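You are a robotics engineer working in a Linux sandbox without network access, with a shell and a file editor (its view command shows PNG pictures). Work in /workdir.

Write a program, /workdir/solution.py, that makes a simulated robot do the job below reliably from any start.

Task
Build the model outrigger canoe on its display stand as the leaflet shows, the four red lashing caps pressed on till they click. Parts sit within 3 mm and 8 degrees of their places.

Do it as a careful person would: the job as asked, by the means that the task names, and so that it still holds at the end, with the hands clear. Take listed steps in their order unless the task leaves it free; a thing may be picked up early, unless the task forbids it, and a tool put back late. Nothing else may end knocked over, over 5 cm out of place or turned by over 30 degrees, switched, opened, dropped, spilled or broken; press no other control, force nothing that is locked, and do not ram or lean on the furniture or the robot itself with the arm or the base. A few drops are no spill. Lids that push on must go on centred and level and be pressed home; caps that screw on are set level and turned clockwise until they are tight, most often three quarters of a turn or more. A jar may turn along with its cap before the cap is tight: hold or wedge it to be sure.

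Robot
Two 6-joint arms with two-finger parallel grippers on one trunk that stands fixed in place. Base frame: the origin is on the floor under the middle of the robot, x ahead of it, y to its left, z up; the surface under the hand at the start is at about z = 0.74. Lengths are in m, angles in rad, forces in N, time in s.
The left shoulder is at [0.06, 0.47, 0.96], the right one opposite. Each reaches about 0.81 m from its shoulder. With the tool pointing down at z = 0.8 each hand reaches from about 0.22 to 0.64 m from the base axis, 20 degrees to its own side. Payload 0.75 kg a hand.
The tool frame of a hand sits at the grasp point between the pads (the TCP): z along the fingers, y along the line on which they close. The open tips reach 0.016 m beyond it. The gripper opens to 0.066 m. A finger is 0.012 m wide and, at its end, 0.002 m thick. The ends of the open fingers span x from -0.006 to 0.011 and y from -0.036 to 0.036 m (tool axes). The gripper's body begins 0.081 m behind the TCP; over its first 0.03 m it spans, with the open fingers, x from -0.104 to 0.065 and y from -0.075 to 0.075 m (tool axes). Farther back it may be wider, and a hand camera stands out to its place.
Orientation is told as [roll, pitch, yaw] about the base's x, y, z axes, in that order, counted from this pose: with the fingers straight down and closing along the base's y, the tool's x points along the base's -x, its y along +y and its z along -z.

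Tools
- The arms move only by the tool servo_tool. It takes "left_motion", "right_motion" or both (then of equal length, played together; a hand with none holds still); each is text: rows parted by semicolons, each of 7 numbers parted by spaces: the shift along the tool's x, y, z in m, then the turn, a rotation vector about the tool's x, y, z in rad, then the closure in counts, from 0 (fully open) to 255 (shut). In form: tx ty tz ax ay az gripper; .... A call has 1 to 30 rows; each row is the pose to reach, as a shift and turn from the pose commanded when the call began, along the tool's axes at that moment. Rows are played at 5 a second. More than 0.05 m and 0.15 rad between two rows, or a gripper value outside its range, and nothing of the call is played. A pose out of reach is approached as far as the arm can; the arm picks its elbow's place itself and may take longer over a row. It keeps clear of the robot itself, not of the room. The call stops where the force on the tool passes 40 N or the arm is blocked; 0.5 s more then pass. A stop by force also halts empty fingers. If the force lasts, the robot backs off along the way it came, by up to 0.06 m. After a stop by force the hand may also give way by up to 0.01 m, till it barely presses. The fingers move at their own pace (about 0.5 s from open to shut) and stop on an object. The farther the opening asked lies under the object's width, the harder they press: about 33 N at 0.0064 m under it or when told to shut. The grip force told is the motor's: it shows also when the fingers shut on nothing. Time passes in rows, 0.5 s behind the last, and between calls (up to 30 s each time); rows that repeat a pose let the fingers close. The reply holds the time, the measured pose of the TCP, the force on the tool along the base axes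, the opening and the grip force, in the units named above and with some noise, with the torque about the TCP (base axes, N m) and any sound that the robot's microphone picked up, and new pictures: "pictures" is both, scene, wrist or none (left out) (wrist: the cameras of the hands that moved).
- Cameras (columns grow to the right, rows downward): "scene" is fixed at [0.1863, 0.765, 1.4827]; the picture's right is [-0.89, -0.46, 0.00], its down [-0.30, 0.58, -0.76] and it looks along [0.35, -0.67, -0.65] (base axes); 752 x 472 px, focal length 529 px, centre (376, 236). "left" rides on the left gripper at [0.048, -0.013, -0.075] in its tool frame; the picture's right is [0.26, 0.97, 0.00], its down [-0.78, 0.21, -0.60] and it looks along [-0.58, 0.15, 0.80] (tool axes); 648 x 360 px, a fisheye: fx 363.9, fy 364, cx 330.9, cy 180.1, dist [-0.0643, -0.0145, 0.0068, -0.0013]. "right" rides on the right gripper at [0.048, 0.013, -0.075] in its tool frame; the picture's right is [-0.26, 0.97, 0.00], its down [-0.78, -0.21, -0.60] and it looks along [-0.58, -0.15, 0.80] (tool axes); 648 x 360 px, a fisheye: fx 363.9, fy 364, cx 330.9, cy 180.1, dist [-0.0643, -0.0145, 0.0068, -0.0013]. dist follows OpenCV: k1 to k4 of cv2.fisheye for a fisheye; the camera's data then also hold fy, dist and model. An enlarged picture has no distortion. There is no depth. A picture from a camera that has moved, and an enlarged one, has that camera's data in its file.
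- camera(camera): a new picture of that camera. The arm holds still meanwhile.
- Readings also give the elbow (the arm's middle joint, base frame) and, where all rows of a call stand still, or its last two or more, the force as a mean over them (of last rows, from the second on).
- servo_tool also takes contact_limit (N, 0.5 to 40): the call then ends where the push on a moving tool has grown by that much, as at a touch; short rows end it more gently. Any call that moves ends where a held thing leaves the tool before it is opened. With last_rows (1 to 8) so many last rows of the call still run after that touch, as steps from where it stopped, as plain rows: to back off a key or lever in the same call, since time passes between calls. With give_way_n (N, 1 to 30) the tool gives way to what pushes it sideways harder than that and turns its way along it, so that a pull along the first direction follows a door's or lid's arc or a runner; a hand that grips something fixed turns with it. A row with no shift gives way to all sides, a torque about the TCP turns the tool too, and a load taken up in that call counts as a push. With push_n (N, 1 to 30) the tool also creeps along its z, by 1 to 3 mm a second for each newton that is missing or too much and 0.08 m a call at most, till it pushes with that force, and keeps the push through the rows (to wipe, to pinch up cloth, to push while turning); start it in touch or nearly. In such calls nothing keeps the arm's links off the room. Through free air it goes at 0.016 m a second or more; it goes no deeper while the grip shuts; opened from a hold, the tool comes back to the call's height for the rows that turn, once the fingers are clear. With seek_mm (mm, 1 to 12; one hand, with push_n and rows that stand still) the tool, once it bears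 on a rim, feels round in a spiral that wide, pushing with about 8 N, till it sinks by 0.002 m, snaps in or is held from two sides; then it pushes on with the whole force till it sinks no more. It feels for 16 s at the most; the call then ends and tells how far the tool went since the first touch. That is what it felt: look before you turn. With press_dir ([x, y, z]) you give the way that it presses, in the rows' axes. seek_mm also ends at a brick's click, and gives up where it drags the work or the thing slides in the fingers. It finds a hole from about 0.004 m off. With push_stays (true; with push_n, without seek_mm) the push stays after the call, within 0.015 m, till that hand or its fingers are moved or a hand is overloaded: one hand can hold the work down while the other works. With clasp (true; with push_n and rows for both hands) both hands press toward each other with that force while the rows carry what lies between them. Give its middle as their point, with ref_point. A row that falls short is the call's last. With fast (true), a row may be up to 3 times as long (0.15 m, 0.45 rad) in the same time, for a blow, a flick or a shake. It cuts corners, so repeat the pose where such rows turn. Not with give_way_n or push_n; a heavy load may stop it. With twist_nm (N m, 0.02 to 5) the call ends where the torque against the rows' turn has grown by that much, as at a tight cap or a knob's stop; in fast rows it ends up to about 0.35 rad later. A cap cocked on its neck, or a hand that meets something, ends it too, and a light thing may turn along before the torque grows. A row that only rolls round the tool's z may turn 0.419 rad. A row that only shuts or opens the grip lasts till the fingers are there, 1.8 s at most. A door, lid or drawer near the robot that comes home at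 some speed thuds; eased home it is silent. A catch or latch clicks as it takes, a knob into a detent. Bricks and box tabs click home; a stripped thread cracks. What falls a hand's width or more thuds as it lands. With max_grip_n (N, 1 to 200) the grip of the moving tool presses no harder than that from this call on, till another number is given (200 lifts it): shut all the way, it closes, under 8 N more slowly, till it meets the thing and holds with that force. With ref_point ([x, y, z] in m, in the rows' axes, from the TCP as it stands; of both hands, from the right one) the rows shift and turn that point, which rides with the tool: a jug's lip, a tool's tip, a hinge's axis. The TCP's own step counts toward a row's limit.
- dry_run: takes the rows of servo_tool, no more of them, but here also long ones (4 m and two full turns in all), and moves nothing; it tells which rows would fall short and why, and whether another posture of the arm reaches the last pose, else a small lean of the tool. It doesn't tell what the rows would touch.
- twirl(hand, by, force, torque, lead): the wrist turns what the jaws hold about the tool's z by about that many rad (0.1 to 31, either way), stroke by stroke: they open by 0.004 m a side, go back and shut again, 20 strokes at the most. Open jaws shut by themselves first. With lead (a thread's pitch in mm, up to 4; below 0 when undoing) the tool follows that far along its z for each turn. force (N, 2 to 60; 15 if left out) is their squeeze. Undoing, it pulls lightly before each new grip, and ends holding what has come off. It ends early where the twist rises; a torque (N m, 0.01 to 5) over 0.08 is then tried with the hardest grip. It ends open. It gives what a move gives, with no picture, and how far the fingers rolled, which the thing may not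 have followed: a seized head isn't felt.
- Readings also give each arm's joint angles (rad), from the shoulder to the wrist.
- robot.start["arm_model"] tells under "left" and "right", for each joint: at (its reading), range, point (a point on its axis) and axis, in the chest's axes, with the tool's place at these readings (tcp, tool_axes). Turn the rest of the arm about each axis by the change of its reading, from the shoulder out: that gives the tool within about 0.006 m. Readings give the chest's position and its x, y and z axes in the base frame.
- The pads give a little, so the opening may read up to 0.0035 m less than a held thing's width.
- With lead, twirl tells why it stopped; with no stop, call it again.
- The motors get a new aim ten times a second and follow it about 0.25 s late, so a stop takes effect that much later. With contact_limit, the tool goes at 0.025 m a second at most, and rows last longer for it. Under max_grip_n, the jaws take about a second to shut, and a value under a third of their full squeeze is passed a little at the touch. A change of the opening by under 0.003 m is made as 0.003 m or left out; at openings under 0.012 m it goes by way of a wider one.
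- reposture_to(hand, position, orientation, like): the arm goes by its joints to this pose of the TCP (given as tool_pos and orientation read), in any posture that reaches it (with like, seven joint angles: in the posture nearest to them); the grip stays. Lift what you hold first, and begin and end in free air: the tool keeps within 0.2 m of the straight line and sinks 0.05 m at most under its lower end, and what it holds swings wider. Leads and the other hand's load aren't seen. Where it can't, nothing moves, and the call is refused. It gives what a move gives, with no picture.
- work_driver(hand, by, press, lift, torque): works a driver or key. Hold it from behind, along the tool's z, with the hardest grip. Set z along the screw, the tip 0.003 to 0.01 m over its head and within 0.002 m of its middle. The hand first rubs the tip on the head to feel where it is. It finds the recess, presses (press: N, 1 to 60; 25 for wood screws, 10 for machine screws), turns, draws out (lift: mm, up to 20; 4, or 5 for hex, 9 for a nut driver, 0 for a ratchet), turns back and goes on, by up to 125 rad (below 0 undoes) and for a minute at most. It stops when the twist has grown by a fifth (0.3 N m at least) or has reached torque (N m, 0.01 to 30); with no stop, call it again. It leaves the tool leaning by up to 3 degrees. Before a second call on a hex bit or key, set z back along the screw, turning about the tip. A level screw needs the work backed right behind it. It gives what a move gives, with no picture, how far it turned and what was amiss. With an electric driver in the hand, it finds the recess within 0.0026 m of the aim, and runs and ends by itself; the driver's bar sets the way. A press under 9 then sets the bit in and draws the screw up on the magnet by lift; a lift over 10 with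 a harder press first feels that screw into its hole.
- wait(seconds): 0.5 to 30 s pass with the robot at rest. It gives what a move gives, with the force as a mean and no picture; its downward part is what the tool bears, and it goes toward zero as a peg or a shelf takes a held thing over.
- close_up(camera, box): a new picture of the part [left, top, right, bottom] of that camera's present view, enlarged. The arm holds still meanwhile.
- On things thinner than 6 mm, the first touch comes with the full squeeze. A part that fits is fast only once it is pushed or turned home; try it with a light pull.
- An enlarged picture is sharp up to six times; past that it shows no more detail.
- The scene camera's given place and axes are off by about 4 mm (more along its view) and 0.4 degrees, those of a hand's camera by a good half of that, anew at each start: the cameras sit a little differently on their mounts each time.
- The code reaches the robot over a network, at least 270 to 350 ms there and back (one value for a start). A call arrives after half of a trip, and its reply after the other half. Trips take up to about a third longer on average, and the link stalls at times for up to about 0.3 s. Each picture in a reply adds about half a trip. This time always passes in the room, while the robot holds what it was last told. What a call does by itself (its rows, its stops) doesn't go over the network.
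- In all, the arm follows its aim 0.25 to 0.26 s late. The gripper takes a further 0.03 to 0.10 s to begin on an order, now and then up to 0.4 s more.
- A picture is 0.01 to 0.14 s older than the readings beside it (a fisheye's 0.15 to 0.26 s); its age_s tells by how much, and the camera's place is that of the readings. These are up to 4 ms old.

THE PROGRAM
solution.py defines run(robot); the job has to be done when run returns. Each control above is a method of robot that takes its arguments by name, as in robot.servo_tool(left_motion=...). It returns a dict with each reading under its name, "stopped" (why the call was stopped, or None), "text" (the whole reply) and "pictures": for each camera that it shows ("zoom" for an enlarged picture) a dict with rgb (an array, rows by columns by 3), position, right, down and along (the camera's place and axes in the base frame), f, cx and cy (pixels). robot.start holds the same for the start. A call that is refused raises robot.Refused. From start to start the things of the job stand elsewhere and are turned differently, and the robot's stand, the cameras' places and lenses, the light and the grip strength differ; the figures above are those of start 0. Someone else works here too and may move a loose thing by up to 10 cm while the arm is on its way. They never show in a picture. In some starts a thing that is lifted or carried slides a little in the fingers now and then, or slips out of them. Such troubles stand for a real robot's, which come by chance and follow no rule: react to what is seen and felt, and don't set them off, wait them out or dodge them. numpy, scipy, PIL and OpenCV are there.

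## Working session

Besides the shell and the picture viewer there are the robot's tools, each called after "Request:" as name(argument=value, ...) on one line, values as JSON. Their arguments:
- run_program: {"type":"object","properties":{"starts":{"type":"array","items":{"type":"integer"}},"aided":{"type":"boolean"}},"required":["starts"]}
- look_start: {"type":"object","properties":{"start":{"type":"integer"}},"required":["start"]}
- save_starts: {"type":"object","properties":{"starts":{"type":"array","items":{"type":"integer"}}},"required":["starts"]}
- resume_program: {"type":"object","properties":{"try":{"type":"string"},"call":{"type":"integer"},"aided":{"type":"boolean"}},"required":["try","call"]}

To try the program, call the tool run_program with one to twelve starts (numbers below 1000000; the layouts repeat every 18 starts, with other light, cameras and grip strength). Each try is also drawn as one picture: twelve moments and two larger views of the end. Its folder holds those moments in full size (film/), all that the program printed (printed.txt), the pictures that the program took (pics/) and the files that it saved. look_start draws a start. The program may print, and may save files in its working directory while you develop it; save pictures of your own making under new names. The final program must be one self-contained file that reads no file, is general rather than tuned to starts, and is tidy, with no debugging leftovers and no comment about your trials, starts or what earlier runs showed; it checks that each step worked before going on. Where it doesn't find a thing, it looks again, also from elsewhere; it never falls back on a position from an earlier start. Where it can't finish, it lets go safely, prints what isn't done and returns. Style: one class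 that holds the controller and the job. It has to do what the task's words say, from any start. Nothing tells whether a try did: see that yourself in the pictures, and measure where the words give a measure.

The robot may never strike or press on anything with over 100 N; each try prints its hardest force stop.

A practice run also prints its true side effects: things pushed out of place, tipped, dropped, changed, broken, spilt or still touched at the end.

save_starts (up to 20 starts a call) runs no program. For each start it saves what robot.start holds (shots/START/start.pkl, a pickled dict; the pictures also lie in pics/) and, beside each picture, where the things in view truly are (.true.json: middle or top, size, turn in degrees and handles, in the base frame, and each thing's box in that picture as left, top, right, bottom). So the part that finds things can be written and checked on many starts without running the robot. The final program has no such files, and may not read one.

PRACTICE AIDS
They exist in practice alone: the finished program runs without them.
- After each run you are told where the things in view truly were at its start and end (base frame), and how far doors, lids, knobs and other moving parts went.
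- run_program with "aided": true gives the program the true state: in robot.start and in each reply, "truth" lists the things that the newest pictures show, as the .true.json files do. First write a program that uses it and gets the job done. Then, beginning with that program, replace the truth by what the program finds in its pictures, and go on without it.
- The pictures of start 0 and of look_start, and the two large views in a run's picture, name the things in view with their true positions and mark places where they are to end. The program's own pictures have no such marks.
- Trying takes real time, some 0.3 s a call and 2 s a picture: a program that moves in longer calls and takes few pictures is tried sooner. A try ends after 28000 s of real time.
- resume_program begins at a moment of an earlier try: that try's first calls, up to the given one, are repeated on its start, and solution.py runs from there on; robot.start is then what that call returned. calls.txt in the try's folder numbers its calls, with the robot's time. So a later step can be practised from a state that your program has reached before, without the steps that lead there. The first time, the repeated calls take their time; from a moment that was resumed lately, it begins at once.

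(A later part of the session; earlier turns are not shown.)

```bash
cd /workdir; cat src/hands.py
```

```text
from core import *

REST = np.array([0.24, 0.42, 1.07])


class Hands(Core):
    def note(self, *words):
        pass

    # -------------------------------------------------------------- looking

    def look(self, camera, things, points=None, margin=0.012):
        """Photographs the points, or else the things, and fits the things to the picture."""
        if points is None:
            points = np.concatenate([apply(self.pose(thing), thing.form.corners) for thing in things])
        return self.match(self.photograph(camera, points, margin), things)

    def viewpoint(self, hand, points, distances, busy=(), across=(), unlike=(), without=()):
        """A pose from which the hand's camera sees the points, apart from the busy points and not along the ways across."""
        arm, centre, now = self.arms[hand], np.mean(points, 0), self.joints(hand)
        ahead, options = apply(arm.camera.T, unit(np.array([0, -0.25, 1]))) - arm.camera.T[:3, 3], []
        for yaw, pitch, roll, distance in self.random.uniform([-2.4, -1.0, -0.6, distances[0]], [2.4, 0.9, 0.6, distances[1]], (500, 4)):
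            R = rotation(Z * (yaw - 0.5 * SIDE[hand])) @ rotation(Y * pitch) @ rotation(X * roll) @ DOWN
            eye = centre - R @ ahead * distance
            options.append((frame(R, eye - R @ arm.camera.T[:3, 3]), eye))
        here = self.pose(arm.camera)
        if unit(apply(inverse(here), centre)) @ unit([0, -0.2, 1]) > 0.9 and distances[0] * 0.8 < norm(here[:3, 3] - centre) < distances[1] * 1.1:
            options.append((self.tool(hand), here[:3, 3]))
        rated = []
        for T, eye in options:
            q, ray = self.solve(hand, T), unit(centre - eye)
            if leeway(q) > 0.1 and q[2] > STRETCHED + 0.05 and T[0, 3] > 0.16 and ray[2] < -0.25:
                cost = norm(centre - eye) / distances[1] + 0.1 * norm(q - now) + sum(2 * (ray @ way) ** 2 for way in across) + sum(3 * max(0, ray @ way + 0.2) ** 2 for way in unlike)
                rated.append((cost + max(0, 0.3 - leeway(q)), T, q, eye))
        bodies = [(form, W) for thing, form, W, _ in self.bodies(arm.camera)
                  if not any(thing is t for t in without) and not (thing == "finger" and norm(W[:3, 3] - self.tool(hand)[:3, 3]) < 0.04)]
        solid, best = self.obstacles(hand), (np.inf, None)
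        for cost, T, q, eye in sorted(rated, key=lambda option: option[0]):
            if cost >= best[0]:
                break
            if self.clearance(hand, q, solid, self.opening(hand), self.load(hand)) > 0.025 and (
                    not len(busy) or self.clearance(hand, q, busy, WIDEST) > 0.028):
                shown = unhidden(points - eye, np.arange(len(points)), [(form, shifted(W, -eye), -1 * MM) for form, W in bodies])
                best = min(best, (cost + 3 * (1 - len(shown) / len(points)), T), key=lambda option: option[0])
        return best[1]

    def travel(self, hand, T, opening=None, insist=True):
        """Goes to T around all that is in the way, setting the fingers to the opening meanwhile; the other hand may have to yield."""
        goal = self.solve(hand, T)
        if leeway(goal) < -0.04:
            raise Setback("out of the %s hand's reach" % hand)
        try:
            path = self.route(hand, goal, max(opening or 0, self.opening(hand)), not insist)
        except Setback:
            if not insist:
                raise
            self.retire(OTHER[hand], False)
            return self.travel(hand, T, opening, False)
        if opening is not None:
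            self.arms[hand].closure = int(np.interp(opening, *CLOSURES))
        self.play(hand, path, 0.25)

    def peer(self, hand, points, distances, opening=WIDEST, **demands):
        """Takes the hand to a viewpoint, if there is one."""
        T = self.viewpoint(hand, points, distances, **demands)
        if T is not None:
            self.travel(hand, T, None if self.arms[hand].load else opening)
        return T is not None

    def retire(self, hand, insist=True):
        """Takes the hand out of the way, turned so that what it holds has room."""
        load, points = self.load(hand), self.cloud()
        poses = [frame(rotation(Z * yaw) @ DOWN, REST * [1, SIDE[hand], 1]) for yaw in (0, np.pi / 2, -np.pi / 2)]
        T = max(poses, key=lambda T: min(0.025, self.clearance(hand, self.solve(hand, T), points, WIDEST, load))) if load else poses[0]
        if norm((self.tool(hand) - T)[:3, 3]) > 0.04:
            self.travel(hand, T, None if load else WIDEST, insist)

    # -------------------------------------------------------------- choosing grasps

    def goal(self, step):
        """Where a step's part belongs, given where the parts that hold it are."""
        frames = [self.pose(host.thing) @ inverse(host.T) @ step.T for host in step.hosts]
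        points = np.array([apply(W, point) for W, point in zip(frames, step.points)])
        R = frames[0][:3, :3]
        if len(points) == 2:
            R = swing(R @ unit(step.points[1] - step.points[0]), unit(points[1] - points[0])) @ R
        return frame(R, points.mean(0) - R @ step.points.mean(0))

    def awkwardness(self, hand, T, width, lift=0.04):
        """A cost for the hand to stand at each T, go up by lift and back off, minding only its joints and the table."""
        q = self.solve(hand, T)
        room = leeway(q)
        free = (room > 0.03) & (tip_height(T, spread_for(width)) > TABLE) & (headroom(T, BODY[hand].corners) > 7 * MM)
        near = T[free]
        free[free] = np.minimum(*[leeway(self.solve(hand, shifted(near, way))) for way in (Z * lift, near[..., :3, 2] * -0.045)]) > 0
        lean = np.arccos(np.clip(-T[..., 2, 2], -1, 1))
        return np.where(free, 3 * np.maximum(0, 0.3 - room) + 4 * np.maximum(0, STRETCHED + 0.1 - q[..., 2]) + 0.5 * lean**2, np.inf)

    def tightness(self, hand, T, width, points):
        """A cost for how near the points the hand comes at T and on its way in."""
        gap = self.clearance(hand, self.solve(hand, T), points, spread_for(width), furniture=False)
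        if gap < 2.5 * MM or self.clearance(hand, self.solve(hand, T @ frame(p=Z * -0.045)), points, spread_for(width), furniture=False) < 4 * MM:
            return np.inf
        return max(0, 1 - gap / (8 * MM))

    def stances(self, name, W, hand, points, lift=0.04, askew=0):
        """For each grasp of a part at W, the least cost, and the turn of the part that has it."""
        spec = KINDS[name]
        points = points[norm(points - apply(W, spec.form.centre), axis=1) < spec.form.radius + 0.33]
        tools, widths = skewed(W @ spec.tools, spec.widths, askew)
        tools = raised(tools, widths)
        rough = self.awkwardness(hand, tools, widths, lift) + np.where(widths > WIDEST - 6 * MM, np.inf, 0)
        costs, turns = np.full(len(tools), np.inf), np.zeros(len(tools), int)
        for i, width in enumerate(widths[:, 0]):
            for j in np.argsort(rough[i]):
                if rough[i, j] >= costs[i] - 0.1:
                    break
                costs[i], turns[i] = min((costs[i], turns[i]), (rough[i, j] + self.tightness(hand, tools[i, j], width, points), j))
        return costs, turns

    def free_hands(self, thing=None):
        return [hand for hand, arm in self.arms.items() if arm.load is None or arm.load is thing]

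    def access(self, thing, without=()):
        """The cost of taking up a part, and how far askew the fingers have to come for it."""
        points = self.cloud([thing, *without])
        for askew in (0,) if thing.kind not in ("seat", "boom", "prow") or thing.parent else (0, 0.35, -0.35, 0.7, -0.7, 0.95, -0.95):
            cost = min(self.stances(thing.kind, self.pose(thing), hand, points, askew=askew)[0].min() for hand in self.free_hands(thing)) + 3 * abs(askew)
            if np.isfinite(cost):
                return cost, askew
        return np.inf, 0

    @staticmethod
    def leverage(step):
        """For each grasp, a cost for being beside the part's weight and far from its joints."""
        spec = KINDS[step.kind]
        return np.array([norm((g.point - spec.weight_at)[:2]) / 0.06 + norm(g.point - step.points.mean(0)) / 0.15 for g in spec.grasps])

    def blindness(self, step, hand):
        """For each grasp, a cost for the part's being right before the lens of the hand's camera."""
        spec = KINDS[step.kind]
        gaps = cKDTree(spec.form.skin).query([apply(grasp.T, self.arms[hand].camera.T[:3, 3]) for grasp in spec.grasps])[0]
        return 3 * np.clip(2 - gaps / 0.023, 0, 1)

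    def free_spots(self, thing, points, keep_out=np.zeros((0, 3))):
        """Poses in which the part could be put down on the table, with a cost for each."""
        spec, (near, far, right, left) = KINDS[thing.kind], self.table
        low = cKDTree(np.concatenate([points[::3], keep_out[::3]])[:, :2])
        upright = spec.rests[0][2, 2] > 0.999
        poses = np.array([placed(x, y, TABLE / MM, yaw) @ rest for rest in spec.rests[:2] + spec.rests[:1]
                          for x, y, yaw in self.random.uniform([near / MM, right / MM, 0], [far / MM, left / MM, 7], (700, 3))])
        outline = thinned(spec.form.skin, 40) @ poses[:, :2, :3].transpose(0, 2, 1) + poses[:, None, :2, 3]
        room = np.minimum(low.query(outline, distance_upper_bound=0.06)[0].min(1), 0.06)
        inside = ((outline > [near + 0.025, right]) & (outline < [far, left])).all((1, 2))
        costs = (0.06 - room) / 0.04 + (poses[:, 2, 2] < 0.999) * 1.5 * upright
        return poses[inside & (room > 0.018)], costs[inside & (room > 0.018)]

    def pair_gap(self, spec, hand, mine, theirs):
        """The gap between the two grippers when they hold one part, the grasps given by their flat indices."""
        key = (mine, theirs)[::SIDE[hand]]
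        if key not in spec.gaps:
            (A, a), (B, b) = [(spec.tools.reshape(-1, 4, 4)[i], spread_for(spec.widths[i // len(spec.turns), 0])) for i in key]
            spec.gaps[key] = -1 if A[:3, 2] @ B[:3, 2] > 0.55 or norm(apply(A, PAD) - apply(B, PAD)) < 0.018 else min(
                gripper_gap("left", apply(inverse(A) @ B, gripper_points("right", b, 5)), a),
                gripper_gap("right", apply(inverse(B) @ A, gripper_points("left", a, 5)), b))
        return spec.gaps[key]

    def plan(self, thing, finish, changes=2):
        """The cheapest way to end up holding a part, given the cost of finishing with each hand and grasp.

        Gives the cost and the first hold: hand, grasp, turn of the part, and the change of grasp that follows, if any.
        """
        spec, points, held = KINDS[thing.kind], self.cloud([thing]), getattr(thing.parent, "hand", None)
        count, askew, hands = len(spec.grasps), 0 if held else self.access(thing)[1], self.free_hands(thing)
        if held:
            start = {held: (np.where(np.arange(count) == self.nearest_grasp(thing)[0], 0, np.inf), np.zeros(count, int))}
        else:
            start = {hand: self.stances(thing.kind, self.pose(thing), hand, points, askew=askew) for hand in hands}
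        values = {hand: finish[hand] if hand in hands else np.full(count, np.inf) for hand in HANDS}
        nexts, stops = {hand: [None] * count for hand in hands}, None
        for depth in range(changes + 1):
            cost, hand, i = min((cost, hand, i) for hand in start for i, cost in enumerate(start[hand][0] + values[hand]))
            if cost < 3 * (depth + 1) or depth == changes or all(np.isinf(costs).all() for costs in values.values()):
                return cost, Record(hand=hand, grasp=spec.grasps[i], turn=spec.turns[start[hand][1][i]], change=nexts[hand][i], askew=askew)
            stops = stops or self.stops(thing, points)
            better = {hand: values[hand].copy() for hand in HANDS}
            for hand, change in itertools.product(hands, (self.relay, self.handover)):
                for i, cost, how in change(spec, hand, stops, values, points):
                    if cost < better[hand][i]:
                        better[hand][i], nexts[hand][i] = cost, how
            values = better

    def stops(self, thing, points):
        """Poses on the table and in the air in which a part could change its grasp, with each hand's cost of each grasp there."""
        spec = KINDS[thing.kind]
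        spots, costs = self.free_spots(thing, points)
        some = np.argsort(costs + 4 * np.abs(spots[:, 1, 3]) + self.random.uniform(0, 1.5, len(costs)))[:40 if len(spec.turns) > 2 else 160]
        air = np.array([frame(R, centre - R @ spec.weight_at) for R, centre in zip(
            Rotation.random(250, self.random).as_matrix(), self.random.uniform([0.27, -0.07, 0.93], [0.4, 0.07, 1.04], (250, 3)))])
        solid = cKDTree(points)
        air = air[[len(spec.turns) <= 2 and solid.query(apply(W, thinned(spec.form.skin, 40)))[0].min() > 0.05
                   and apply(W, spec.form.corners)[:, 2].min() > TABLE + 0.05 for W in air]]
        table = {hand: self.awkwardness(hand, raised(spots[some, None, None] @ spec.tools, spec.widths), spec.widths) for hand in HANDS}
        aloft = {hand: 0.3 * self.awkwardness(hand, air[:, None, None] @ spec.tools, spec.widths, 0) for hand in HANDS}
        return Record(spots=spots[some], spot_costs=costs[some], table=table, air=air, aloft=aloft)

    def relay(self, spec, hand, stops, values, points):
        """For each of the hand's grasps, the best place to put the part down and take it anew."""
        def checked(hand, costs, spot):
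            """The least of the costs (by grasp and turn) at a spot that has room for the hand."""
            for flat in np.argsort(costs, axis=None)[:6]:
                i, j = divmod(flat, costs.shape[1])
                if np.isfinite(costs[i, j]):
                    width = spec.grasps[i].width
                    cost = costs[i, j] + self.tightness(hand, raised(stops.spots[spot] @ spec.tools[i, j], width), width, points[::2])
                    if np.isfinite(cost):
                        return cost, j
            return np.inf, 0

        onward = stops.spot_costs + [min(checked(other, stops.table[other][spot] + values[other][:, None], spot)[0] for other in HANDS)
                                     for spot in range(len(stops.spots))]
        totals = stops.table[hand] + onward[:, None, None] + 2
        for i in range(len(spec.grasps)):
            for spot in np.argsort(totals[:, i].min(1))[:4]:
                cost, j = checked(hand, np.where(np.arange(len(spec.grasps))[:, None] == i, totals[spot], np.inf), spot)
                if np.isfinite(cost):
                    yield i, cost, Record(T=stops.spots[spot] @ spec.turns[j], taker=None)
                    break

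    def handover(self, spec, hand, stops, values, points):
        """For each of the hand's grasps, the best pose and grasp in which the other hand takes the part over."""
        other, turns = OTHER[hand], len(spec.turns)
        if not len(stops.air):
            return
        takes = (stops.aloft[other] + values[other][:, None]).reshape(len(stops.air), -1)
< truncated lines 236-318 >
...rotation(Y * math.atan2(x, z)), PAD)

    def forget(self, thing, fallen=False):
        thing.lingers = not hasattr(thing.parent, "hand")
        self.attach(thing, None)
        thing.found, thing.fallen, thing.seen_at = False, thing.fallen or fallen, self.middle(thing)

    def lose(self, thing, why, fallen=False):
        """Gives up a thing's pose, unless it is in a hand, and with it the step."""
        if not hasattr(thing.parent, "hand"):
            self.forget(thing, fallen)
        raise Setback(why)

    def sighted(self, camera, thing, point=None):
        """Makes sure of a thing's pose, or of its part around a point between the fingers."""
        things = [thing, *(self.fingers(camera.parent) if point is not None else [])]
        points = None if point is None else [point, *[apply(self.pose(finger), PAD) for finger in things[1:]]]
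        scores = self.look(camera, things, points, 0.02 if point is None else min(0.045, 0.012 + thing.form.radius))
        self.note("  sighted", thing.kind, scores)
        if scores[0] < (FAIR if point is None else POOR) and not self.regain(thing, [camera]).any():
            self.lose(thing, "the %s is not where it was" % thing.kind)

    def slack(self, thing):
        """How a thing may have shifted, in the fingers, in its joints or where it stands: a frame, and mm and rad along its axes."""
        if hasattr(thing.parent, "hand"):
            spins = thing.parent.grasp.spins
            return self.pads(thing.parent.hand), np.array([6 - 4 * spins, 0.5, 6]), np.array([0.02, 0.4 - 0.2 * spins, 0.02 + 0.2 * spins])
        if thing.parent:
            return self.pose(thing), np.array([2, 2, 4]), np.array([0.05, 0.05, 0.1])
        return frame(p=self.middle(thing)), np.array([5, 5, 2]), np.array([0.04, 0.04, 0.15])

    def regain(self, thing, cameras):
        """Searches pictures of a whole thing for it near its last pose; gives their scores, or zeros if they don't show it."""
        W, (about, shift, turn) = self.pose(thing), self.slack(thing)
        views = [self.expose(self.photograph(camera, apply(W, thing.form.corners), 0.03), self.things) for camera in cameras]
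        steps = self.random.normal(size=(1500, 6)) * np.r_[shift * MM, turn]
        poses = np.array([about @ twist(step) for step in steps]) @ inverse(about) @ W
        best = best_poses(views, thing.form, poses, 0.3 * shift + 0.6, 0.15 * turn + 0.01, apply(inverse(W), about[:3, 3]), 8, about[:3, :3])[0][0]
        before, results = self.remember(), []
        for T, handicap in ((W, 0), (best, 0.03)):
            thing.T = inverse(self.pose(thing.parent)) @ T
            self.loosen(thing, 0.2 * shift + 0.4, 0.1 * turn + 0.01, about)
            scores = np.nan_to_num([self.match(view, [thing])[0] for view in views], nan=POOR)
            results.append((scores.mean() - handicap, scores, self.remember()))
            self.restore(before)
        _, scores, memory = max(results, key=lambda result: result[0])
        shown = scores.max() > (FAIR if scores.min() >= POOR else GOOD + 0.06)
        self.restore(memory if shown else before)
        self.note("  REGAIN", thing.kind, *[result[1].round(2) for result in results], (untwist(inverse(about) @ self.pose(thing) @ inverse(W) @ about) * 1e3).round(1))
        return scores * shown

    def open_and_leave(self, hand):
        arm = self.arms[hand]
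        arm.load = None
        self.grip(hand, spread_for(arm.grasp.width))
        self.slide(hand, self.tool(hand) @ frame(p=-Z * 0.045), 0.1)

    def release(self, hand, parent):
        self.attach(self.arms[hand].load, parent)
        self.open_and_leave(hand)

    def carry(self, hand, W):
        """Takes the held part to the pose W."""
        T = W @ inverse(self.arms[hand].load.T)
        self.make_room(hand, [T, shifted(T, Z * 0.04), shifted(T, Z * -0.03)], self.load(hand))
        self.travel(hand, T)

    def grounded(self, hand, T):
        """The tool's pose T, moved up or down till the held part or the fingertips just reach the table."""
        arm = self.arms[hand]
        lowest = (T @ arm.load.T)[..., 2, :] @ np.c_[arm.load.form.corners, np.ones(len(arm.load.form.corners))].T
        return shifted(T, (TABLE - np.minimum(lowest.min(-1), tip_height(T, spread_for(arm.grasp.width)) - 1.5 * MM))[..., None] * Z)

    def put_down(self, hand, W):
        thing = self.arms[hand].load
        self.carry(hand, shifted(W, Z * 0.025))
        self.loosen_grip(hand)
        self.sighted(self.arms[hand].camera, thing)
        T = self.grounded(hand, np.array([W @ inverse(thing.T), self.tool(hand)]))
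        fits = np.isfinite(self.awkwardness(hand, T, self.arms[hand].grasp.width)) & [angle(*T) < 0.25, True]
        if not fits.any():
            raise Setback("the %s has turned in the fingers" % thing.kind)
        for height in (0.006, -0.001):
            self.slide(hand, shifted(T[fits.argmax()], Z * height), 0.04, learn=height > 0)
        self.release(hand, None)
        self.lay(thing, 2, 0.05)
        thing.fallen = True
        self.sighted(self.arms[hand].camera, thing)

    def loosen_grip(self, hand):
        """Allows for the held part's having crept in the fingers, which keep it midway between them."""
        arm, pads = self.arms[hand], self.pads(hand)
        thing, spec, (i, j) = arm.load, KINDS[arm.load.kind], self.nearest_grasp(arm.load)
        self.loosen(thing, [1, 0.3, 1], [0.01, 0.035, 0.01 + 0.015 * arm.grasp.spins], pads)
        aside = apply(thing.T @ spec.turns[j], spec.grasps[i].point)[1]
        self.assume(thing, shifted(self.pose(thing), -aside * pads[:3, 1]), [999, 0.4, 999], 99, arm, pads)

    def set_aside(self, hand, keep_out=np.zeros((0, 3))):
        """Puts the held part down on a free spot of the table; if the hand can't lean as far as that takes, the part is left to tip over."""
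        thing, points, width = self.arms[hand].load, self.cloud(), self.arms[hand].grasp.width
        spots, costs = self.free_spots(thing, points, keep_out)
        costs, level = costs + 3 * norm(spots[:, :2, 3] - [0.4, 0.25 * SIDE[hand]], axis=1), spots @ inverse(thing.T)
        upright = unit(np.cross(level[:, :3, 2], -Z)) * np.arccos(np.clip(-level[:, 2, 2:3], -1, 1))
        for share in (0, 0.15, 0.3, 0.6, 1):
            tools = level.copy()
            tools[:, :3, :3] = Rotation.from_rotvec(share * upright).as_matrix() @ level[:, :3, :3]
            tools = self.grounded(hand, tools)
            totals = costs + self.awkwardness(hand, tools, width) + 150 * np.maximum(0, (tools - level)[:, 2, 3] - 5 * MM)
            for i in np.argsort(totals)[:60]:
                if np.isfinite(totals[i] + self.tightness(hand, tools[i], width, points)):
                    return self.put_down(hand, tools[i] @ thing.T)
        raise Setback("no place to put the %s down" % thing.kind)

    def ground(self, points, without=None):
        """The height of the table, the stand's board or a rack under these points."""
        height = TABLE + 0 * points[..., 0]
        for thing in self.things:
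            if thing.kind in TOPS and thing.found and thing is not without:
                over = (np.abs(apply(inverse(self.pose(thing)), points)[..., :2]) < TOPS[thing.kind][:2]).all(-1)
                height = np.where(over, TABLE + TOPS[thing.kind][2], height)
        return height

    def resting(self, thing):
        """The pose at rest on the ground that is nearest to a thing's own."""
        spec, W = KINDS[thing.kind], self.pose(thing)
        rest = max((rest @ turn for rest in spec.rests for turn in spec.turns), key=lambda rest: rest[2, :3] @ W[2, :3])
        yaw = heading(frame(swing(W[:3, :3] @ rest[2, :3], Z) @ W[:3, :3] @ rest[:3, :3].T))
        weight = apply(W, spec.weight_at)
        return frame(rotation(Z * yaw), [*weight[:2], self.ground(weight, thing)]) @ rest

    def lay(self, thing, shift, turn, about=None):
        """Takes it that a thing has come to rest on the table, near its present pose."""
        self.put(thing, None, self.resting(thing))
        self.loosen(thing, [shift, shift, 0.2], [0.002, 0.002, turn], about)

    def fetch(self, thing, finish, most=3):
        """Gets hold of a part, changing the grasp up to so many times; gives the hand."""
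        for changes in np.minimum((3, 2, 2, 1, 1, 0), most):
            if not hasattr(thing.parent, "hand"):
                self.uncover(thing)
            cost, hold = self.plan(thing, finish, changes)
            self.note("plan %.2f" % cost, hold.hand, hold.grasp.point * 1e3, hold.grasp.T[:3, 2], hold.change and ("handover" if hold.change.taker else "relay"))
            if np.isinf(cost) and hasattr(thing.parent, "hand") and most:
                self.set_aside(thing.parent.hand)
                continue
            if np.isinf(cost):
                break
            if hasattr(thing.parent, "hand"):
                self.rename(thing, KINDS[thing.kind].turns[self.nearest_grasp(thing)[1]])
            else:
                self.rename(thing, hold.turn)
                self.pick(thing, hold.hand, hold.grasp, hold.askew)
                self.slide(hold.hand, shifted(self.tool(hold.hand), Z * 0.035))
            if not hold.change:
                return hold.hand
            if hold.change.taker:
                self.carry(hold.hand, hold.change.T)
                self.rename(thing, hold.change.turn)
                self.loosen_grip(hold.hand)
                self.pick(thing, OTHER[hold.hand], hold.change.taker)
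                self.slide(hold.hand, self.tool(hold.hand) @ frame(p=-Z * 0.03), 0.1)
                self.retire(hold.hand)
            else:
                self.put_down(hold.hand, hold.change.T)
        raise Setback("no way to take the %s to its place" % thing.kind)

    def poke_poses(self, hand, point, points, way=0 * X):
        """Poses in which the shut fingertips rest on a point from above and can be drawn this way; the best first, each with its cost."""
        turns = self.random.uniform([-np.pi, -0.8, -0.5], [np.pi, 0.8, 0.5], (800, 3)) * np.c_[np.ones(800), self.random.random((800, 2)) ** 0.7]
        tools = np.array([frame(rotation(Z * yaw) @ rotation([roll, lean, 0]) @ DOWN, point) for yaw, lean, roll in turns])
        tools = np.array([T @ frame(p=np.array([-3.5 + np.clip(T[2, 0] * 15, -3, 3), 0, -16]) * MM) for T in tools])
        costs = np.maximum(self.awkwardness(hand, tools, 0), self.awkwardness(hand, shifted(tools, way), 0))
        for i in np.argsort(costs)[:np.isfinite(costs).sum()]:
            if all(self.clearance(hand, self.solve(hand, shifted(tools[i], Z * 0.012 + share * way)), points, 0) > 8 * MM for share in (0, 1)):
                yield costs[i], tools[i]

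    def rake(self, thing):
        """Puts the fingertips behind a low part that can't be grasped where it lies, and draws it to where it can."""
        W, points, options = self.pose(thing), self.cloud([thing]), []
        skin, weight = apply(W, thing.form.skin), apply(W, KINDS[thing.kind].weight_at)
        solid, ground = cKDTree(points[points[:, 2] < TABLE + 0.03, :2]), self.ground(weight)
        for ahead, far in itertools.product([rotation(Z * np.pi * i / 6) @ X for i in range(12)], (0.035, 0.07)):
            way, inline = ahead * far, skin[np.abs((skin - weight) @ np.cross(Z, ahead)) < 0.006]
            spot = np.r_[(weight + ahead * (((inline - weight) @ ahead).min() - 0.008))[:2], ground + 0.0055]
            gaps = [solid.query((skin[::3] + share * way)[:, :2])[0].min() for share in np.linspace(0, 1, 6)]
            if min(gaps) > min(gaps[0] - MM, 0.008) and skin[:, 0].min() + way[0] > self.table[0] + 0.02 and skin[:, 2].max() < ground + 0.035:
                thing.T = shifted(W, way)
                access, thing.T = self.access(thing)[0], W
                options += [(cost + access + 2 * max(0, 1 - gaps[-1] / 0.03), hand, T, way + ahead * 0.005) for hand in self.free_hands()
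                            if np.isfinite(access) for cost, T in itertools.islice(self.poke_poses(hand, spot, points, way), 1)]
        if not options:
            raise Setback("no way to take the %s" % thing.kind)
        _, hand, T, way = min(options, key=lambda option: option[0])
        self.note("rake", thing.kind, hand, way, T[:3, 2])
        above = Z * (skin[:, 2].max() - ground)
        self.make_room(hand, [T, shifted(T, way), shifted(T, Z * 0.04)])
        self.travel(hand, shifted(T, above + Z * 0.012), 0)
        self.sighted(self.arms[hand].camera, thing)
        T = shifted(T, (apply(self.pose(thing), KINDS[thing.kind].weight_at) - weight) * [1, 1, 0])
        for offset in (above, 0 * Z, way, way + Z * 0.04):
            self.slide(hand, shifted(T, offset), 0.04, learn=offset is above)
        thing.T = shifted(thing.T, way * 0.7)
        self.lose(thing, "the %s has been drawn nearer" % thing.kind, fallen=True)

    def uncover(self, thing):
        """Puts aside the loose parts that keep the hands from a thing."""
        while np.isinf(self.access(thing)[0]):
            loose = sorted((other for other in self.loose() if other is not thing and not other.blocked),
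                           key=lambda other: norm(self.middle(other) - self.middle(thing)) - other.form.radius)[:5]
            for count in (1, 2, 3):
                cost, group = min([(self.access(thing, group)[0] + sum(other.form.radius for other in group) / 0.06, group)
                                   for group in itertools.combinations(loose, count)], key=lambda option: option[0], default=(np.inf, ()))
                if np.isfinite(cost):
                    break
            else:
                if thing.parent:
                    raise Setback("no way to take the %s off" % thing.kind)
                self.rake(thing)
            thing.blocked, middle = True, self.middle(thing)
            try:
                self.park(min(group, key=lambda other: self.access(other)[0]), middle + circle(0, 0, 0, 70) * MM)
            finally:
                thing.blocked = False

    def loose(self):
        return [thing for thing in self.things if thing.found and thing.parent is None and KINDS[thing.kind].grasps and thing.kind != "stand"]

    def park(self, thing, keep_out):
        """Moves a part to a free spot of the table."""
        self.note("park", thing.kind)
        spec = KINDS[thing.kind]
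        spots, costs = self.free_spots(thing, self.cloud([thing]), keep_out)
        tools = raised(spots[np.argsort(costs)[:80], None, None] @ spec.tools, spec.widths)
        finish = {hand: np.sort(self.awkwardness(hand, tools, spec.widths).min(2), 0)[:3].sum(0) / 3 for hand in HANDS}
        self.set_aside(self.fetch(thing, finish), keep_out)

    def finishing(self, step, thing):
        points = self.cloud([thing])
        return {hand: 1.5 * self.stances(step.kind, self.goal(step), hand, points, step.depth + 0.02)[0] + self.leverage(step)
                + self.blindness(step, hand) for hand in HANDS}
```

```bash
cd /workdir; cat src/seek.py src/kit.py
```

```text
from hands import *

LOOKOUTS = ((0.31, 0.07, -0.15), (0.44, 0.2, -0.5), (0.48, 0.46, -0.15), (0.3, 0.36, -0.15))
# How far the table's brightness and colour may differ between one camera's pictures.
DRIFT = np.array([0.3, 0.08, 0.08])


class Seek(Hands):
    # -------------------------------------------------------------- finding things

    def overview(self, camera, points=None):
        """A wide picture around the points, or of what lies ahead of a hand's fingers; it also tells the table's colour."""
        ahead = apply(self.pose(camera), unit(np.array([0, -0.25, 1])))
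        view = self.expose(self.photograph(camera, ahead, 0.57) if points is None else self.photograph(camera, points, 0.09))
        pixels = np.argwhere(view.free[::8, ::8])[:, ::-1] * 8
        spots = self.rays_to(view, pixels, TABLE)[:, :2]
        x, y = pixels[((spots > self.area[0] + [0.02, 0.1]) & (spots < self.area[1] - 0.08)).all(1)].T
        if len(x) > 100 or not camera.colours:
            camera.colours.append(np.median(view.image[y, x] if len(x) else view.image[view.free], 0))
            camera.table = np.median(camera.colours, 0)
            view.table = camera.table + np.clip(camera.colours[-1] - camera.table, -DRIFT, DRIFT)
        return view

    def find_edge(self):
        """Finds the table's front edge: the farthest long line across the scene camera's picture."""
        xs, slopes, ys = np.arange(0.15, 0.43, 0.002), np.linspace(-0.03, 0.03, 13), np.linspace(-0.5, 0.5, 100)
        lines = np.stack(np.broadcast_arrays(xs[:, None, None] + slopes[:, None] * ys, ys, TABLE), -1)
        view = self.expose(self.photograph(self.scene, lines[[0, -1], 0].reshape(-1, 3)))
        pixels = project(view, lines @ view.back[:3, :3].T + view.back[:3, 3])
        x, y = np.moveaxis(np.clip(pixels + 0.5, 0, view.size - 1).astype(int), -1, 0)
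        near = closeness(view, pixels, np.gradient(pixels, axis=2)[..., ::-1] * [-1, 1], 2.5)
        support = ((near * view.free[y, x]).sum(2) / (view.free[y, x].sum(2) + 10)).max(1)
        self.area[0, 0] = xs[support > 0.55].max(initial=self.area[0, 0])
        self.note("edge", self.area[0, 0], [(round(x, 3), round(s, 2)) for x, s in zip(xs.tolist(), support.tolist()) if s > 0.4][-6:])

    def rays_to(self, view, pixels, heights):
        """Where the rays through these pixels come down to these heights."""
        eye = self.pose(view.camera)
        rays = np.c_[(pixels - view.centre) / view.f, np.ones(len(pixels))] @ eye[:3, :3].T
        return eye[:3, 3] + rays * ((heights - eye[2, 3]) / np.minimum(rays[:, 2], -1e-3))[:, None]

    def on_table(self, view, name, rests, count=6000):
        """The poses in which the view may show a part that lies in one of these ways, and their likeness."""
        form, pixels, points = KINDS[name].form, [], []
        for tone in np.unique(form.tones[form.tones > 0]):
            found = np.argwhere((tone_maps(view)[tone] > 0.8) & view.free)[:, ::-1]
            spots = self.rays_to(view, found, TABLE)[:, :2]
            found, number = found[((spots > self.area[0]) & (spots < self.area[1])).all(1)], int(count * np.mean(form.tones == tone))
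            if len(found) > 30:
                pixels += list(self.random.choice(found, number))
                points += list(self.random.choice(form.skin[form.tones == tone], number))
        if len(pixels) < count / 8:
            return []
        turning, count = len(KINDS[name].turns) <= 2 or len(rests) > 1, len(pixels)
        poses = np.array(rests)[self.random.integers(len(rests), size=count)]
        poses[:, :3] = Rotation.from_rotvec(self.random.uniform(0, 2 * np.pi * turning, (count, 1)) * Z).as_matrix() @ poses[:, :3]
        points = np.einsum("nij,nj->ni", poses[:, :3, :3], points) + poses[:, :3, 3]
        ground = self.ground(self.rays_to(view, np.array(pixels), TABLE + 0.015 + points[:, 2]) - points)
        poses[:, :3, 3] += self.rays_to(view, np.array(pixels), ground + points[:, 2]) - points
        step = 0.22 * form.radius / MM + 2
        poses, _ = best_poses([view], form, poses, [step, step, 0], [0, 0, 0.35 * turning], form.centre)
        return list(zip(*best_poses([view], form, poses, [3, 3, 5], [0.05, 0.05, 0.03], form.centre, 12)))

    def in_rack(self, view, name):
        """The same for a part that stands in its rack."""
        poses = np.array(self.slots(name))
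        self.expose(view, [thing for thing in self.things if thing.kind.endswith("rack")])
        return list(zip(*best_poses([view], KINDS[name].form, poses, 2.5, 0.05, 0 * Z))) if len(poses) else []

    def confirm(self, camera, thing, T, racked):
        """Checks in an enlarged picture that the thing is at T (camera frame), and enters it there if so."""
        view = self.photograph(camera, apply(self.pose(camera) @ T, thing.form.corners))
        before, results = self.remember(), [(0.66 if thing.kind.endswith("rack") else 0.58, self.remember())]
        for settled in (True, False)[:1 + (thing.fallen or thing.kind in ("platform", "prow"))]:
            self.put(thing, camera, T)
            middle = self.middle(thing)
            self.loosen(thing, [1, 1, 7], [0.06, 0.06, 0.03], frame(swing(Z, unit(middle - self.pose(camera)[:3, 3])), middle))
            self.attach(thing, None)
            if settled and racked:
                rack, apart, height, _ = SLOTS[thing.kind]
                slots = [apply(self.pose(self.the(rack)), np.array([x, 0, height]) * MM) for x in (-apart, apart)]
                self.assume(thing, frame(thing.T[:3, :3], min(slots, key=lambda slot: norm(slot - thing.T[:3, 3]))), 1.5, 1, self.the(rack))
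            elif settled:
                self.assume(thing, self.resting(thing), [99, 99, 0.4], [0.004, 0.004, 9])
            results.append((np.nan_to_num(self.align(view, [thing])[0]) - 0.03 * (not settled), self.remember()))
            self.restore(before)
        score, memory = max(results, key=lambda result: result[0])
        self.restore(memory)
        if thing.found and KINDS[thing.kind].grasps and (score < 0.68 or camera is self.scene):
            thing.glimpse = unit(self.middle(thing) - self.pose(camera)[:3, 3])
        self.note("confirm", camera.name, thing.kind, [round(r[0], 2) for r in results[1:]], thing.found and (self.middle(thing) * 1e3).round())
        return thing.found

    def still_there(self, camera, thing):
        return not self.look(camera, [thing])[0] < FAIR or self.regain(thing, [camera]).any()

    def scan(self, view):
        """Forgets the loose things that a view doesn't show at their places, and finds those that are missing."""
        known = [thing for thing in self.things if thing.found and thing.parent is None and inside(view, apply(view.back, self.middle(thing)))]
        self.match(view, known[:5])
        for thing in known:
            if KINDS[thing.kind].grasps and thing.step is None and view.camera is not self.scene:
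                beneath = [other for other in known if other is thing or not KINDS[other.kind].grasps]
                like = best_poses([self.expose(view, beneath)], thing.form, self.pose(thing)[None], 1.5, 0.02, thing.form.centre, 1)[1][0]
                if like[2] > 0.7 and merit(like) < 0.5 and not self.still_there(view.camera, thing):
                    self.forget(thing)
        cells = apply(view.back, CELLS)
        x, y = np.clip(project(view, cells), 0, view.size - 1).astype(int).T
        room = cv2.distanceTransform(self.expose(view).free.astype(np.uint8), cv2.DIST_L2, 3)[y, x] * cells[:, 2] / view.f
        self.searched += (np.clip(room / 0.025, 0, 1) * np.minimum(0.3 / norm(cells, axis=1), 1)) ** 2
        for name in dict.fromkeys(thing.kind for thing in self.things if not thing.found):
            spec, missing = KINDS[name], [thing for thing in self.things if thing.kind == name and not thing.found]
            fallen = any(thing.fallen for thing in missing)
            options = [(T, like, True) for T, like in self.in_rack(view, name)] if name in SLOTS else []
            if fallen or name == "prow" or name not in SLOTS:
                self.expose(view, [thing for thing in self.things if thing.kind in TOPS and (fallen or name in ("prow", "platform"))])
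                options += [(T, like, False) for T, like in self.on_table(view, name, spec.rests if fallen or name == "prow" else spec.rests[:1])]
            options, tried, most = [(view.back @ T, like, racked) for T, like, racked in options], [], len(missing) + 2
            for T, like, racked in sorted(options, key=lambda option: -merit(option[1])):
                middle = apply(T, spec.form.centre)
                if missing and len(tried) < most and merit(like) > 0.57 and like[1] > 0.45 and like[2] > 0.7 - 0.15 * racked and all(
                        norm(np.cross(middle, ray)) > 0.009 + 0.2 * spec.form.radius for ray in tried):
                    tried.append(unit(middle))
                    self.note("  try", name, like)
                    if self.confirm(view.camera, missing[0], T, racked):
                        missing.pop(0)

    def visit(self, points, distances, **demands):
        """Takes the nearer free hand to look at the points; gives its camera if that could be done."""
        nearer = HANDS[int(points[:, 1].mean() < 0)]
        hand = OTHER[nearer] if self.arms[nearer].load else nearer
        with contextlib.suppress(Setback):
            self.retire(OTHER[hand])
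            return self.peer(hand, points, distances, **demands) and self.arms[hand].camera

    def all_found(self, wanted):
        """Tells whether these things are found, after a second look from another side at all that has only been glimpsed."""
        for thing in self.things:
            ray, thing.glimpse = thing.glimpse, None
            if thing.found and ray is not None:
                points = apply(self.pose(thing), thinned(thing.form.skin, 12))
                camera = self.visit(points, np.add((0.17, 0.32), thing.form.radius), across=[ray, 0.5 * Z], without=[thing])
                self.loosen(thing, [1.5, 1.5, 0.5], 0.02)
                if camera and not self.still_there(camera, thing):
                    thing.found = thing.lingers = False
                self.note("recheck", thing.kind, bool(camera), thing.found)
        return all(thing.found for thing in wanted)

    def examine(self, points, wanted, across):
        """Looks for the wanted things around the points: with the scene camera, then with a hand's from across these ways."""
        self.note("examine", (points.mean(0) * 1e3).round(), [thing.kind for thing in wanted if not thing.found])
        self.scan(self.overview(self.scene, points))
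        camera = not self.all_found(wanted) and self.visit(points, (0.28, 0.44), across=across)
        if camera:
            self.scan(self.overview(camera))

    def search(self, wanted, near=None, views=20):
        """Looks till the wanted things are found: in their racks, near a point, and where it has looked least."""
        for thing in wanted:
            if thing.kind in SLOTS and not self.all_found([thing]) and self.slots(thing.kind):
                points = np.concatenate([apply(W, thinned(thing.form.skin, 8)) for W in self.slots(thing.kind)])
                self.examine(points, [thing], [0.6 * Z, 0.7 * self.pose(self.the(SLOTS[thing.kind][0]))[:3, 0]])
        interest = 0.03 + (0 if near is None else np.exp(-0.5 * (norm((CELLS - near)[:, :2], axis=1) / 0.08) ** 2))
        interest, around = interest * (CELLS[:, 0] > self.area[0, 0] + 0.02), norm(CELLS[:, None] - CELLS, axis=2) < 0.07
        for i in range(views):
            if self.all_found(wanted):
                return
            weights = interest * 0.1**self.searched * np.clip(cKDTree(self.cloud()[:, :2]).query(CELLS[:, :2])[0] / 0.02, 0.3, 1)
            patch = np.nonzero(around[np.argmax(around @ weights)])[0]
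            self.searched[patch] += 0.4
            self.examine(CELLS[patch[np.argsort(-weights[patch])[:8]]], wanted, [0.6 * rotation(Z * i) @ X, 0.6 * (Z if i % 2 else rotation(Z * i) @ Y)])

    def find_again(self, thing):
        """Looks for a thing that has been moved or has fallen, first around the place where it last was."""
        self.searched[:] = 0
        self.search([thing], thing.seen_at, 7)
        if not self.all_found([thing]):
            thing.fallen, self.searched[:] = True, 0
            self.search([thing], thing.seen_at)
        if not self.all_found([thing]):
            thing.seen_at = None
            raise Setback("found no %s" % thing.kind)

    def calibrate(self):
        """Learns the errors of each arm from views of the large parts and of its fingers."""
        large = [thing for thing in self.things[:3] if thing.found]
        if not large:
            raise Setback("found no stand")
        points = np.array([self.middle(thing) + Z * 0.03 for thing in large])
        for hand, arm in self.arms.items():
            ray = 0 * X
            for opening in (WIDEST, 0.03, 0.01):
                if self.peer(hand, points, (0.24, 0.33), across=[ray], opening=opening):
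                    ray, fingers = unit(points.mean(0) - self.pose(arm.camera)[:3, 3]), self.fingers(arm)
                    self.look(arm.camera, large)
                    self.look(arm.camera, fingers, [apply(self.pose(finger), PAD) for finger in fingers], 0.02)
            self.retire(hand)

    def survey(self):
        for hand in HANDS:
            self.slide(hand, frame(DOWN, [*self.tool(hand)[:2, 3], 1.08]), 0.15)
        for hand in HANDS:
            self.retire(hand)
        self.find_edge()
        for hand in HANDS:
            for x, y, yaw in LOOKOUTS:
                self.travel(hand, frame(rotation(Z * yaw * SIDE[hand]) @ DOWN, [x, y * SIDE[hand], 1.07]))
                self.scan(self.overview(self.arms[hand].camera))
            self.retire(hand)
        self.search(self.things[:LARGE], views=10)
        self.calibrate()
        wanted = [thing for thing in self.things if thing.kind != "rail"]
        self.search(wanted, views=8)
        for rack in {rack for rack, *_ in SLOTS.values()} - {SLOTS[thing.kind][0] for thing in self.things if thing.found and thing.kind in SLOTS}:
            self.forget(self.the(rack))
        self.search(wanted, views=8)
        spots = self.cloud()[:, :2]
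        self.table = min(spots[:, 0].min(), self.area[0, 0] + 0.04), 0.68, spots[:, 1].min(), spots[:, 1].max()
        self.front = max(self.table[0] + 0.06, 0.385)
from body import *

# ------------------------------------------------------------------ the kit


def site(point, closing, up, width, most=120, turns=1, spins=False):
    """The grasps at a point of a part: the pads close along closing, and the tool leans from -up about that line.

    A part that is held by a round shaft spins easily in the fingers.
    """
    grasps = []
    for lean, flip, turn in itertools.product(np.radians(np.arange(-most, most + 1, 12)), (1, -1), range(turns)):
        spin = rotation(up * np.pi * turn / turns)
        y, z = spin @ unit(np.array(closing)) * flip, spin @ rotation(unit(np.array(closing)) * lean) @ -up
        R = np.c_[np.cross(y, z), y, z]
        grasps.append(Record(T=frame(R, np.array(point) * MM - R @ PAD), point=np.array(point) * MM, width=width * MM, spins=spins))
    return grasps


def edgewise(point, closing, width):
    """The grasps on the edges of a flat part, which are the only ones while it lies on a face."""
    return [grasp for side in (-1, 1) for grasp in site(point, closing, side * Y, width, 60)]


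def rest(form, weight_at, down):
    """The pose on a table, with its weight over the origin, of a shape that lies on the face its weight bears on along down."""
    faces = ConvexHull(form.corners).equations
    heights = -faces[:, :3] @ weight_at - faces[:, 3]
    face = np.argmax(faces[:, :3] @ down / heights)
    R = swing(faces[face, :3], -Z)
    return frame(R, Z * heights[face] - R @ weight_at)


def kind(form, turns, weight_at, downs, *sites):
    """A kind of part: its shape, the turns about z that leave it alike, its centre of mass, how it can lie and its grasps."""
    grasps = [grasp for grasps in sites for grasp in grasps
              if min(gripper_gap(hand, apply(inverse(grasp.T), form.skin), grasp.width + 6 * MM) for hand in HANDS) > 0]
    turns, weight_at = np.array([placed(yaw=2 * np.pi * i / turns) for i in range(turns)]), np.array(weight_at) * MM
    return Record(form=form, turns=turns, weight_at=weight_at, grasps=grasps, rests=[rest(form, weight_at, down) for down in downs],
                  gaps={}, tools=np.array([turns @ grasp.T for grasp in grasps]), widths=np.array([[grasp.width] for grasp in grasps]))


def sail_sites(top, heights):
    widths = np.interp([*heights, 37], [15, top], [10.8, 5.6])
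    return [site((0, 0, z), Y, Z, width, turns=4 if z == 37 else 1, spins=True) for z, width in zip([*heights, 37], widths)]


KINDS = {
    "stand": kind(stand_shape(), 1, (0, 0, 7), [-Z], *[site((s * x, y, 24), Y, Z, width, 48) for s in (-1, 1) for x, y, width in ((50, -61, 37), (60, 55, 56.4))]),
    "float": kind(float_shape(), 2, (0, 0, 11), [-Z, Y], *[site((x, 0, 9), Y, Z, 20.6, 72) for x in (0, 24)]),
    "hull": kind(hull_shape(), 2, (0, 0, 20), [-Z, Y], *[site((x, 0, 25), Y, Z, 45.5, 60) for x in (0, 23)]),
    "seat": kind(seat_shape(), 2, (0, 0, 12), [-Z, X, Z], *[site((0, y, 14), X, Z, 14, 180) for y in (0, 20.5)], site((0, 0, 16.5), Y, Z, 51.8, 180)),
    "boom": kind(boom_shape(), 2, (0, 0, 4.5), [-Z, X, unit(Z + X * 0.9)], *[site((0, y, 6), X, Z, 14.2, 180) for y in (0, 28, 52)]),
    "cap": kind(cap_shape(), 24, (0, 0, 7.3), [-Z, Z, X], site((0, 0, 9.5), Y, Z, 15.6, 180)),
    "platform": kind(platform_shape(), 2, (0, 0, 4), [-Z, unit(Z + Y * 0.4)], *[site((x, 0, 6), Y, Z, 46, 72) for x in (0, 20, 60)]),
    "tiki": kind(tiki_shape(), 1, (0, 0, 24), [-Z, X, Y, -X, -Y], site((0, 0, 35), Y, Z, 21.6, 96, 8), site((0, 0, 9), Y, Z, 20.2, 120, 2)),
    "drum": kind(drum_shape(), 24, (0, 0, 16), [-Z, Z, X], site((0, 0, 19), Y, Z, 24.4, 180)),
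    "prow": kind(prow_shape(), 1, (-20, 0, 9), [Y, -Y, -Z], *[site((x, 0, z), Y, Z, 11.6) for x, z in ((-6, 8), (-28, 12), (-52, 22))],
                 edgewise((-24, 0, 10.5), (0.27, 0, 0.96), 13.5), edgewise((-42, 0, 16), (0.45, 0, 0.89), 11.5)),
    "stern": kind(stern_shape(), 1, (15, 0, 26), [Y, -Y], *[site((x, 0, z), Y, Z, 11.6) for x, z in ((8, 14), (20, 36), (26, 62))],
                  edgewise((21, 0, 38), (0.96, 0, -0.27), 17)),
    "paddle": kind(paddle_shape(), 2, (0, 0, 70), [Y], site((0, 0, 88), Y, Z, 4.2), site((0, 0, 50), Y, Z, 6.4, turns=4, spins=True)),
    "large_sail": kind(large_sail_shape(), 1, (25, 0, 125), [Y, -Y], *sail_sites(230, (75, 125, 195))),
    "small_sail": kind(small_sail_shape(), 1, (17, 0, 100), [Y, -Y], *sail_sites(170, (72, 102, 137))),
    "paddle_rack": kind(paddle_rack_shape(), 2, (0, 0, 2), [-Z]),
    "post_rack": kind(post_rack_shape(), 2, (0, 0, 2), [-Z]),
    "sail_rack": kind(sail_rack_shape(), 2, (0, 0, 2), [-Z]),
    "rail": kind(rail_shape(), 2, (0, 0, 2), [-Z]),
}


# The flat tops that a part may lie on: half their length, half their width and their height.
TOPS = {"stand": np.array([150, 87.5, 12]) * MM, "rail": np.array([4.7, 61.2, 4.4]) * MM,
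        **{name: KINDS[name].form.corners.max(0) for name in KINDS if name.endswith("rack")}}
# The parts that come in racks: the rack, how far from its middle the slots are, how high the part's origin is and how it leans.
SLOTS = {"large_sail": ("sail_rack", 66, 4, 0.05), "small_sail": ("sail_rack", 66, 4, 0.05), "paddle": ("paddle_rack", 40.3, 4, 0),
         "stern": ("post_rack", 75, 19.3, 0.035), "prow": ("post_rack", 75, 19.3, -0.06)}
# The order in which things are looked for: large ones first, so that they can't be taken for small ones.
KIT = ("stand", "hull", "float", "post_rack", "sail_rack", "paddle_rack", "large_sail", "small_sail", "stern", "paddle", "paddle", "platform",
       "boom", "boom", "rail", "prow", "drum", "tiki", "seat", "seat", "seat", "cap", "cap", "cap", "cap")
LARGE = KIT.index("stern")


def leaflet():
    """The steps in the leaflet's order.

    Each has a part's place on the stand (mm), how deep the part goes in, and its joints: the step that holds it there
    and the point of the part that first engages.
    """
    steps = []

    def step(name, place, depth, *joints):
        steps.append(Record(kind=name, T=placed(*place), depth=depth * MM, thing=None, done=False, clicked=False,
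                            hosts=[host for host, _ in joints], points=np.array([point for _, point in joints]) * MM))
        return steps[-1]

    keel, foot, hull_y, float_y = 21.3, (0, 0, 0), 54.75, -61.25
    deck, middle = keel + 39.6, (hull_y + float_y) / 2
    stand = step("stand", (0, 0, 0), 0)
    outrigger = step("float", (0, float_y, keel), 12, (stand, (-50, 0, 0)), (stand, (50, 0, 0)))
    hull = step("hull", (0, hull_y, keel), 12, (stand, (-60, 0, 0)), (stand, (60, 0, 0)))
    for x in (46, 0, -46):
        step("seat", (x, hull_y, deck - 13.2), 13.2, (hull, foot))
    booms = [step("boom", (x, middle, deck), 19.4, (hull, (0, 58, 0)), (outrigger, (0, -58, 0))) for x in (85, -85)]
    for host, x in itertools.product((hull, outrigger), (85, -85)):
        step("cap", (x, host.T[1, 3] / MM, deck + 10.7), 8.7, (host, foot))
    platform = step("platform", (0, middle, deck + 9.8), 9.2, (booms[0], (85, 0, 0)), (booms[1], (-85, 0, 0)))
    step("tiki", (-36, middle, deck + 18.8), 10, (platform, foot))
    step("drum", (36, middle, deck + 18.8), 10, (platform, foot))
    step("prow", (-178, hull_y, deck), 15.2, (hull, (0, 0, -15.2)))
    step("stern", (178, hull_y, deck), 15.2, (hull, (0, 0, -15.2)))
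    for x in (128.3, -128.3):
        step("paddle", (x, -5.3, 14), 16.3, (stand, foot))
    step("large_sail", (-128, hull_y, deck - 14), 14, (hull, foot))
    step("small_sail", (128, hull_y, deck - 14), 14, (hull, foot))
    return steps
```

```bash
cd /workdir; sed -n 232,322p src/hands.py
```

```text
        other, turns = OTHER[hand], len(spec.turns)
        if not len(stops.air):
            return
        takes = (stops.aloft[other] + values[other][:, None]).reshape(len(stops.air), -1)
        takers = [j for j in np.argsort(takes.min(0))[:70] if np.isfinite(takes[:, j].min())]
        for i in range(len(spec.grasps) if takers else 0):
            totals, best = stops.aloft[hand][:, i, :1] + takes[:, takers] + 2, (np.inf, None)
            for k in np.argsort(totals.min(0)):
                stop = totals[:, k].argmin()
                if totals[stop, k] >= best[0]:
                    break
                gap = self.pair_gap(spec, hand, i * turns, takers[k])
                cost = totals[stop, k] + 2 * max(0, 1 - gap / (16 * MM))
                if gap > 7 * MM and cost < best[0]:
                    best = cost, Record(T=stops.air[stop], taker=spec.grasps[takers[k] // turns], turn=spec.turns[takers[k] % turns])
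            yield i, *best

    def nearest_grasp(self, thing):
        """The indices of the grasp and turn that come closest to how a part is held."""
        spec = KINDS[thing.kind]
        off = thing.T @ spec.tools
        misses = norm(off[..., :3, :3] @ PAD + off[..., :3, 3] - PAD, axis=-1) / 0.02 + norm(off[..., :3, :3] - np.eye(3), axis=(-2, -1))
        return np.unravel_index(misses.argmin(), misses.shape)

    # -------------------------------------------------------------- taking and letting go

    def rename(self, thing, turn):
        """Gives a symmetric part the frame that is turned by turn."""
        A = adjoint(inverse(turn))
        thing.T = thing.T @ turn
        self.covariance[thing.at] = A @ self.covariance[thing.at]
        self.covariance[:, thing.at] = self.covariance[:, thing.at] @ A.T

    def settle(self, hand, T, point, within, tries=4, speed=0.05):
        """Goes to T and corrects till the point (in the tool's frame) is within these mm along the base axes."""
        for _ in range(tries):
            miss = apply(self.tool(hand), point) - apply(T, point)
            if norm(miss / (np.array(within) * MM)) < 1 and angle(self.tool(hand), T) < 0.012:
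                return
            self.slide(hand, T, speed)

    def make_room(self, hand, poses, load=None):
        """Sends the other hand to its rest if it is in the way of these poses."""
        other = OTHER[hand]
        points = self.arm_cloud(other, self.joints(other), self.opening(other), self.load(other))
        if any(self.clearance(hand, self.solve(hand, T), points, WIDEST, load, furniture=False) < 0.028 for T in poses):
            self.retire(other)

    def pick(self, thing, hand, grasp, askew=0):
        arm, opening = self.arms[hand], spread_for(skewed(grasp.T, grasp.width, askew)[1])

        def stance(back):
            return raised(*skewed(self.pose(thing) @ grasp.T, grasp.width, askew)) @ frame(p=-Z * back)

        giver = getattr(thing.parent, "hand", None)
        if not giver:
            self.make_room(hand, [stance(0), stance(0.045), shifted(stance(0), Z * 0.05)], (thing.form, inverse(grasp.T)))
        wide = self.clearance(hand, self.solve(hand, stance(0.045)), self.obstacles(hand), WIDEST) > 8 * MM
        self.travel(hand, stance(0.045), WIDEST if wide else opening)
        self.loosen(thing, [1.5, 1.5, 0.2], [0.003, 0.003, 0.02])
        if not giver:
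            self.sighted(arm.camera, thing)
        elif not self.regain(thing, [arm.camera, self.arms[giver].camera]).any():
            raise Setback("the %s can't be made out in the hand" % thing.kind)
        arm.closure, arm.grasp = int(np.interp(opening, *CLOSURES)), grasp
        self.slide(hand, stance(0.02))
        self.sighted(arm.camera, thing, apply(self.pose(thing), grasp.point))
        self.slide(hand, stance(0))
        self.settle(hand, stance(0), PAD, [1.6, 1.6, 1.6], 3)
        self.grip(hand, 0)
        self.note("grip", thing.kind, hand, round(self.opening(hand) / MM, 1), round(grasp.width / MM, 1))
        if not -5 * MM < self.opening(hand) - grasp.width < 2.5 * MM or self.opening(hand) < 0.8 * MM:
            self.open_and_leave(hand)
            self.lose(thing, "the fingers did not close on the %s" % thing.kind)
        self.attach(thing, arm)
        arm.load, arm.held_at = thing, self.opening(hand)
        if giver:
            self.open_and_leave(giver)
        point, closing, axis = apply(thing.T, grasp.point), thing.T[:3, :3] @ grasp.T[:3, 1], thing.T[:3, 2]
        R = swing(unit(Y - axis * axis[1]) if grasp.spins else closing, Y)
        thing.T = frame(R, point * [1, 0, 1] - R @ point) @ thing.T
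        self.loosen(thing, np.add([0.7, 0.7, 0.5], 4 * abs(askew)), [0.015, 0.025, 0.015 + 0.04 * grasp.spins], self.pads(hand))

    def pads(self, hand):
        """The frame between the pads: they close along its y, and its z is the held part's as nearly as can be."""
        x, _, z = self.arms[hand].load.T[:3, 2]
        return self.tool(hand) @ frame(rotation(Y * math.atan2(x, z)), PAD)

    def forget(self, thing, fallen=False):
        thing.lingers = not hasattr(thing.parent, "hand")
        self.attach(thing, None)
```

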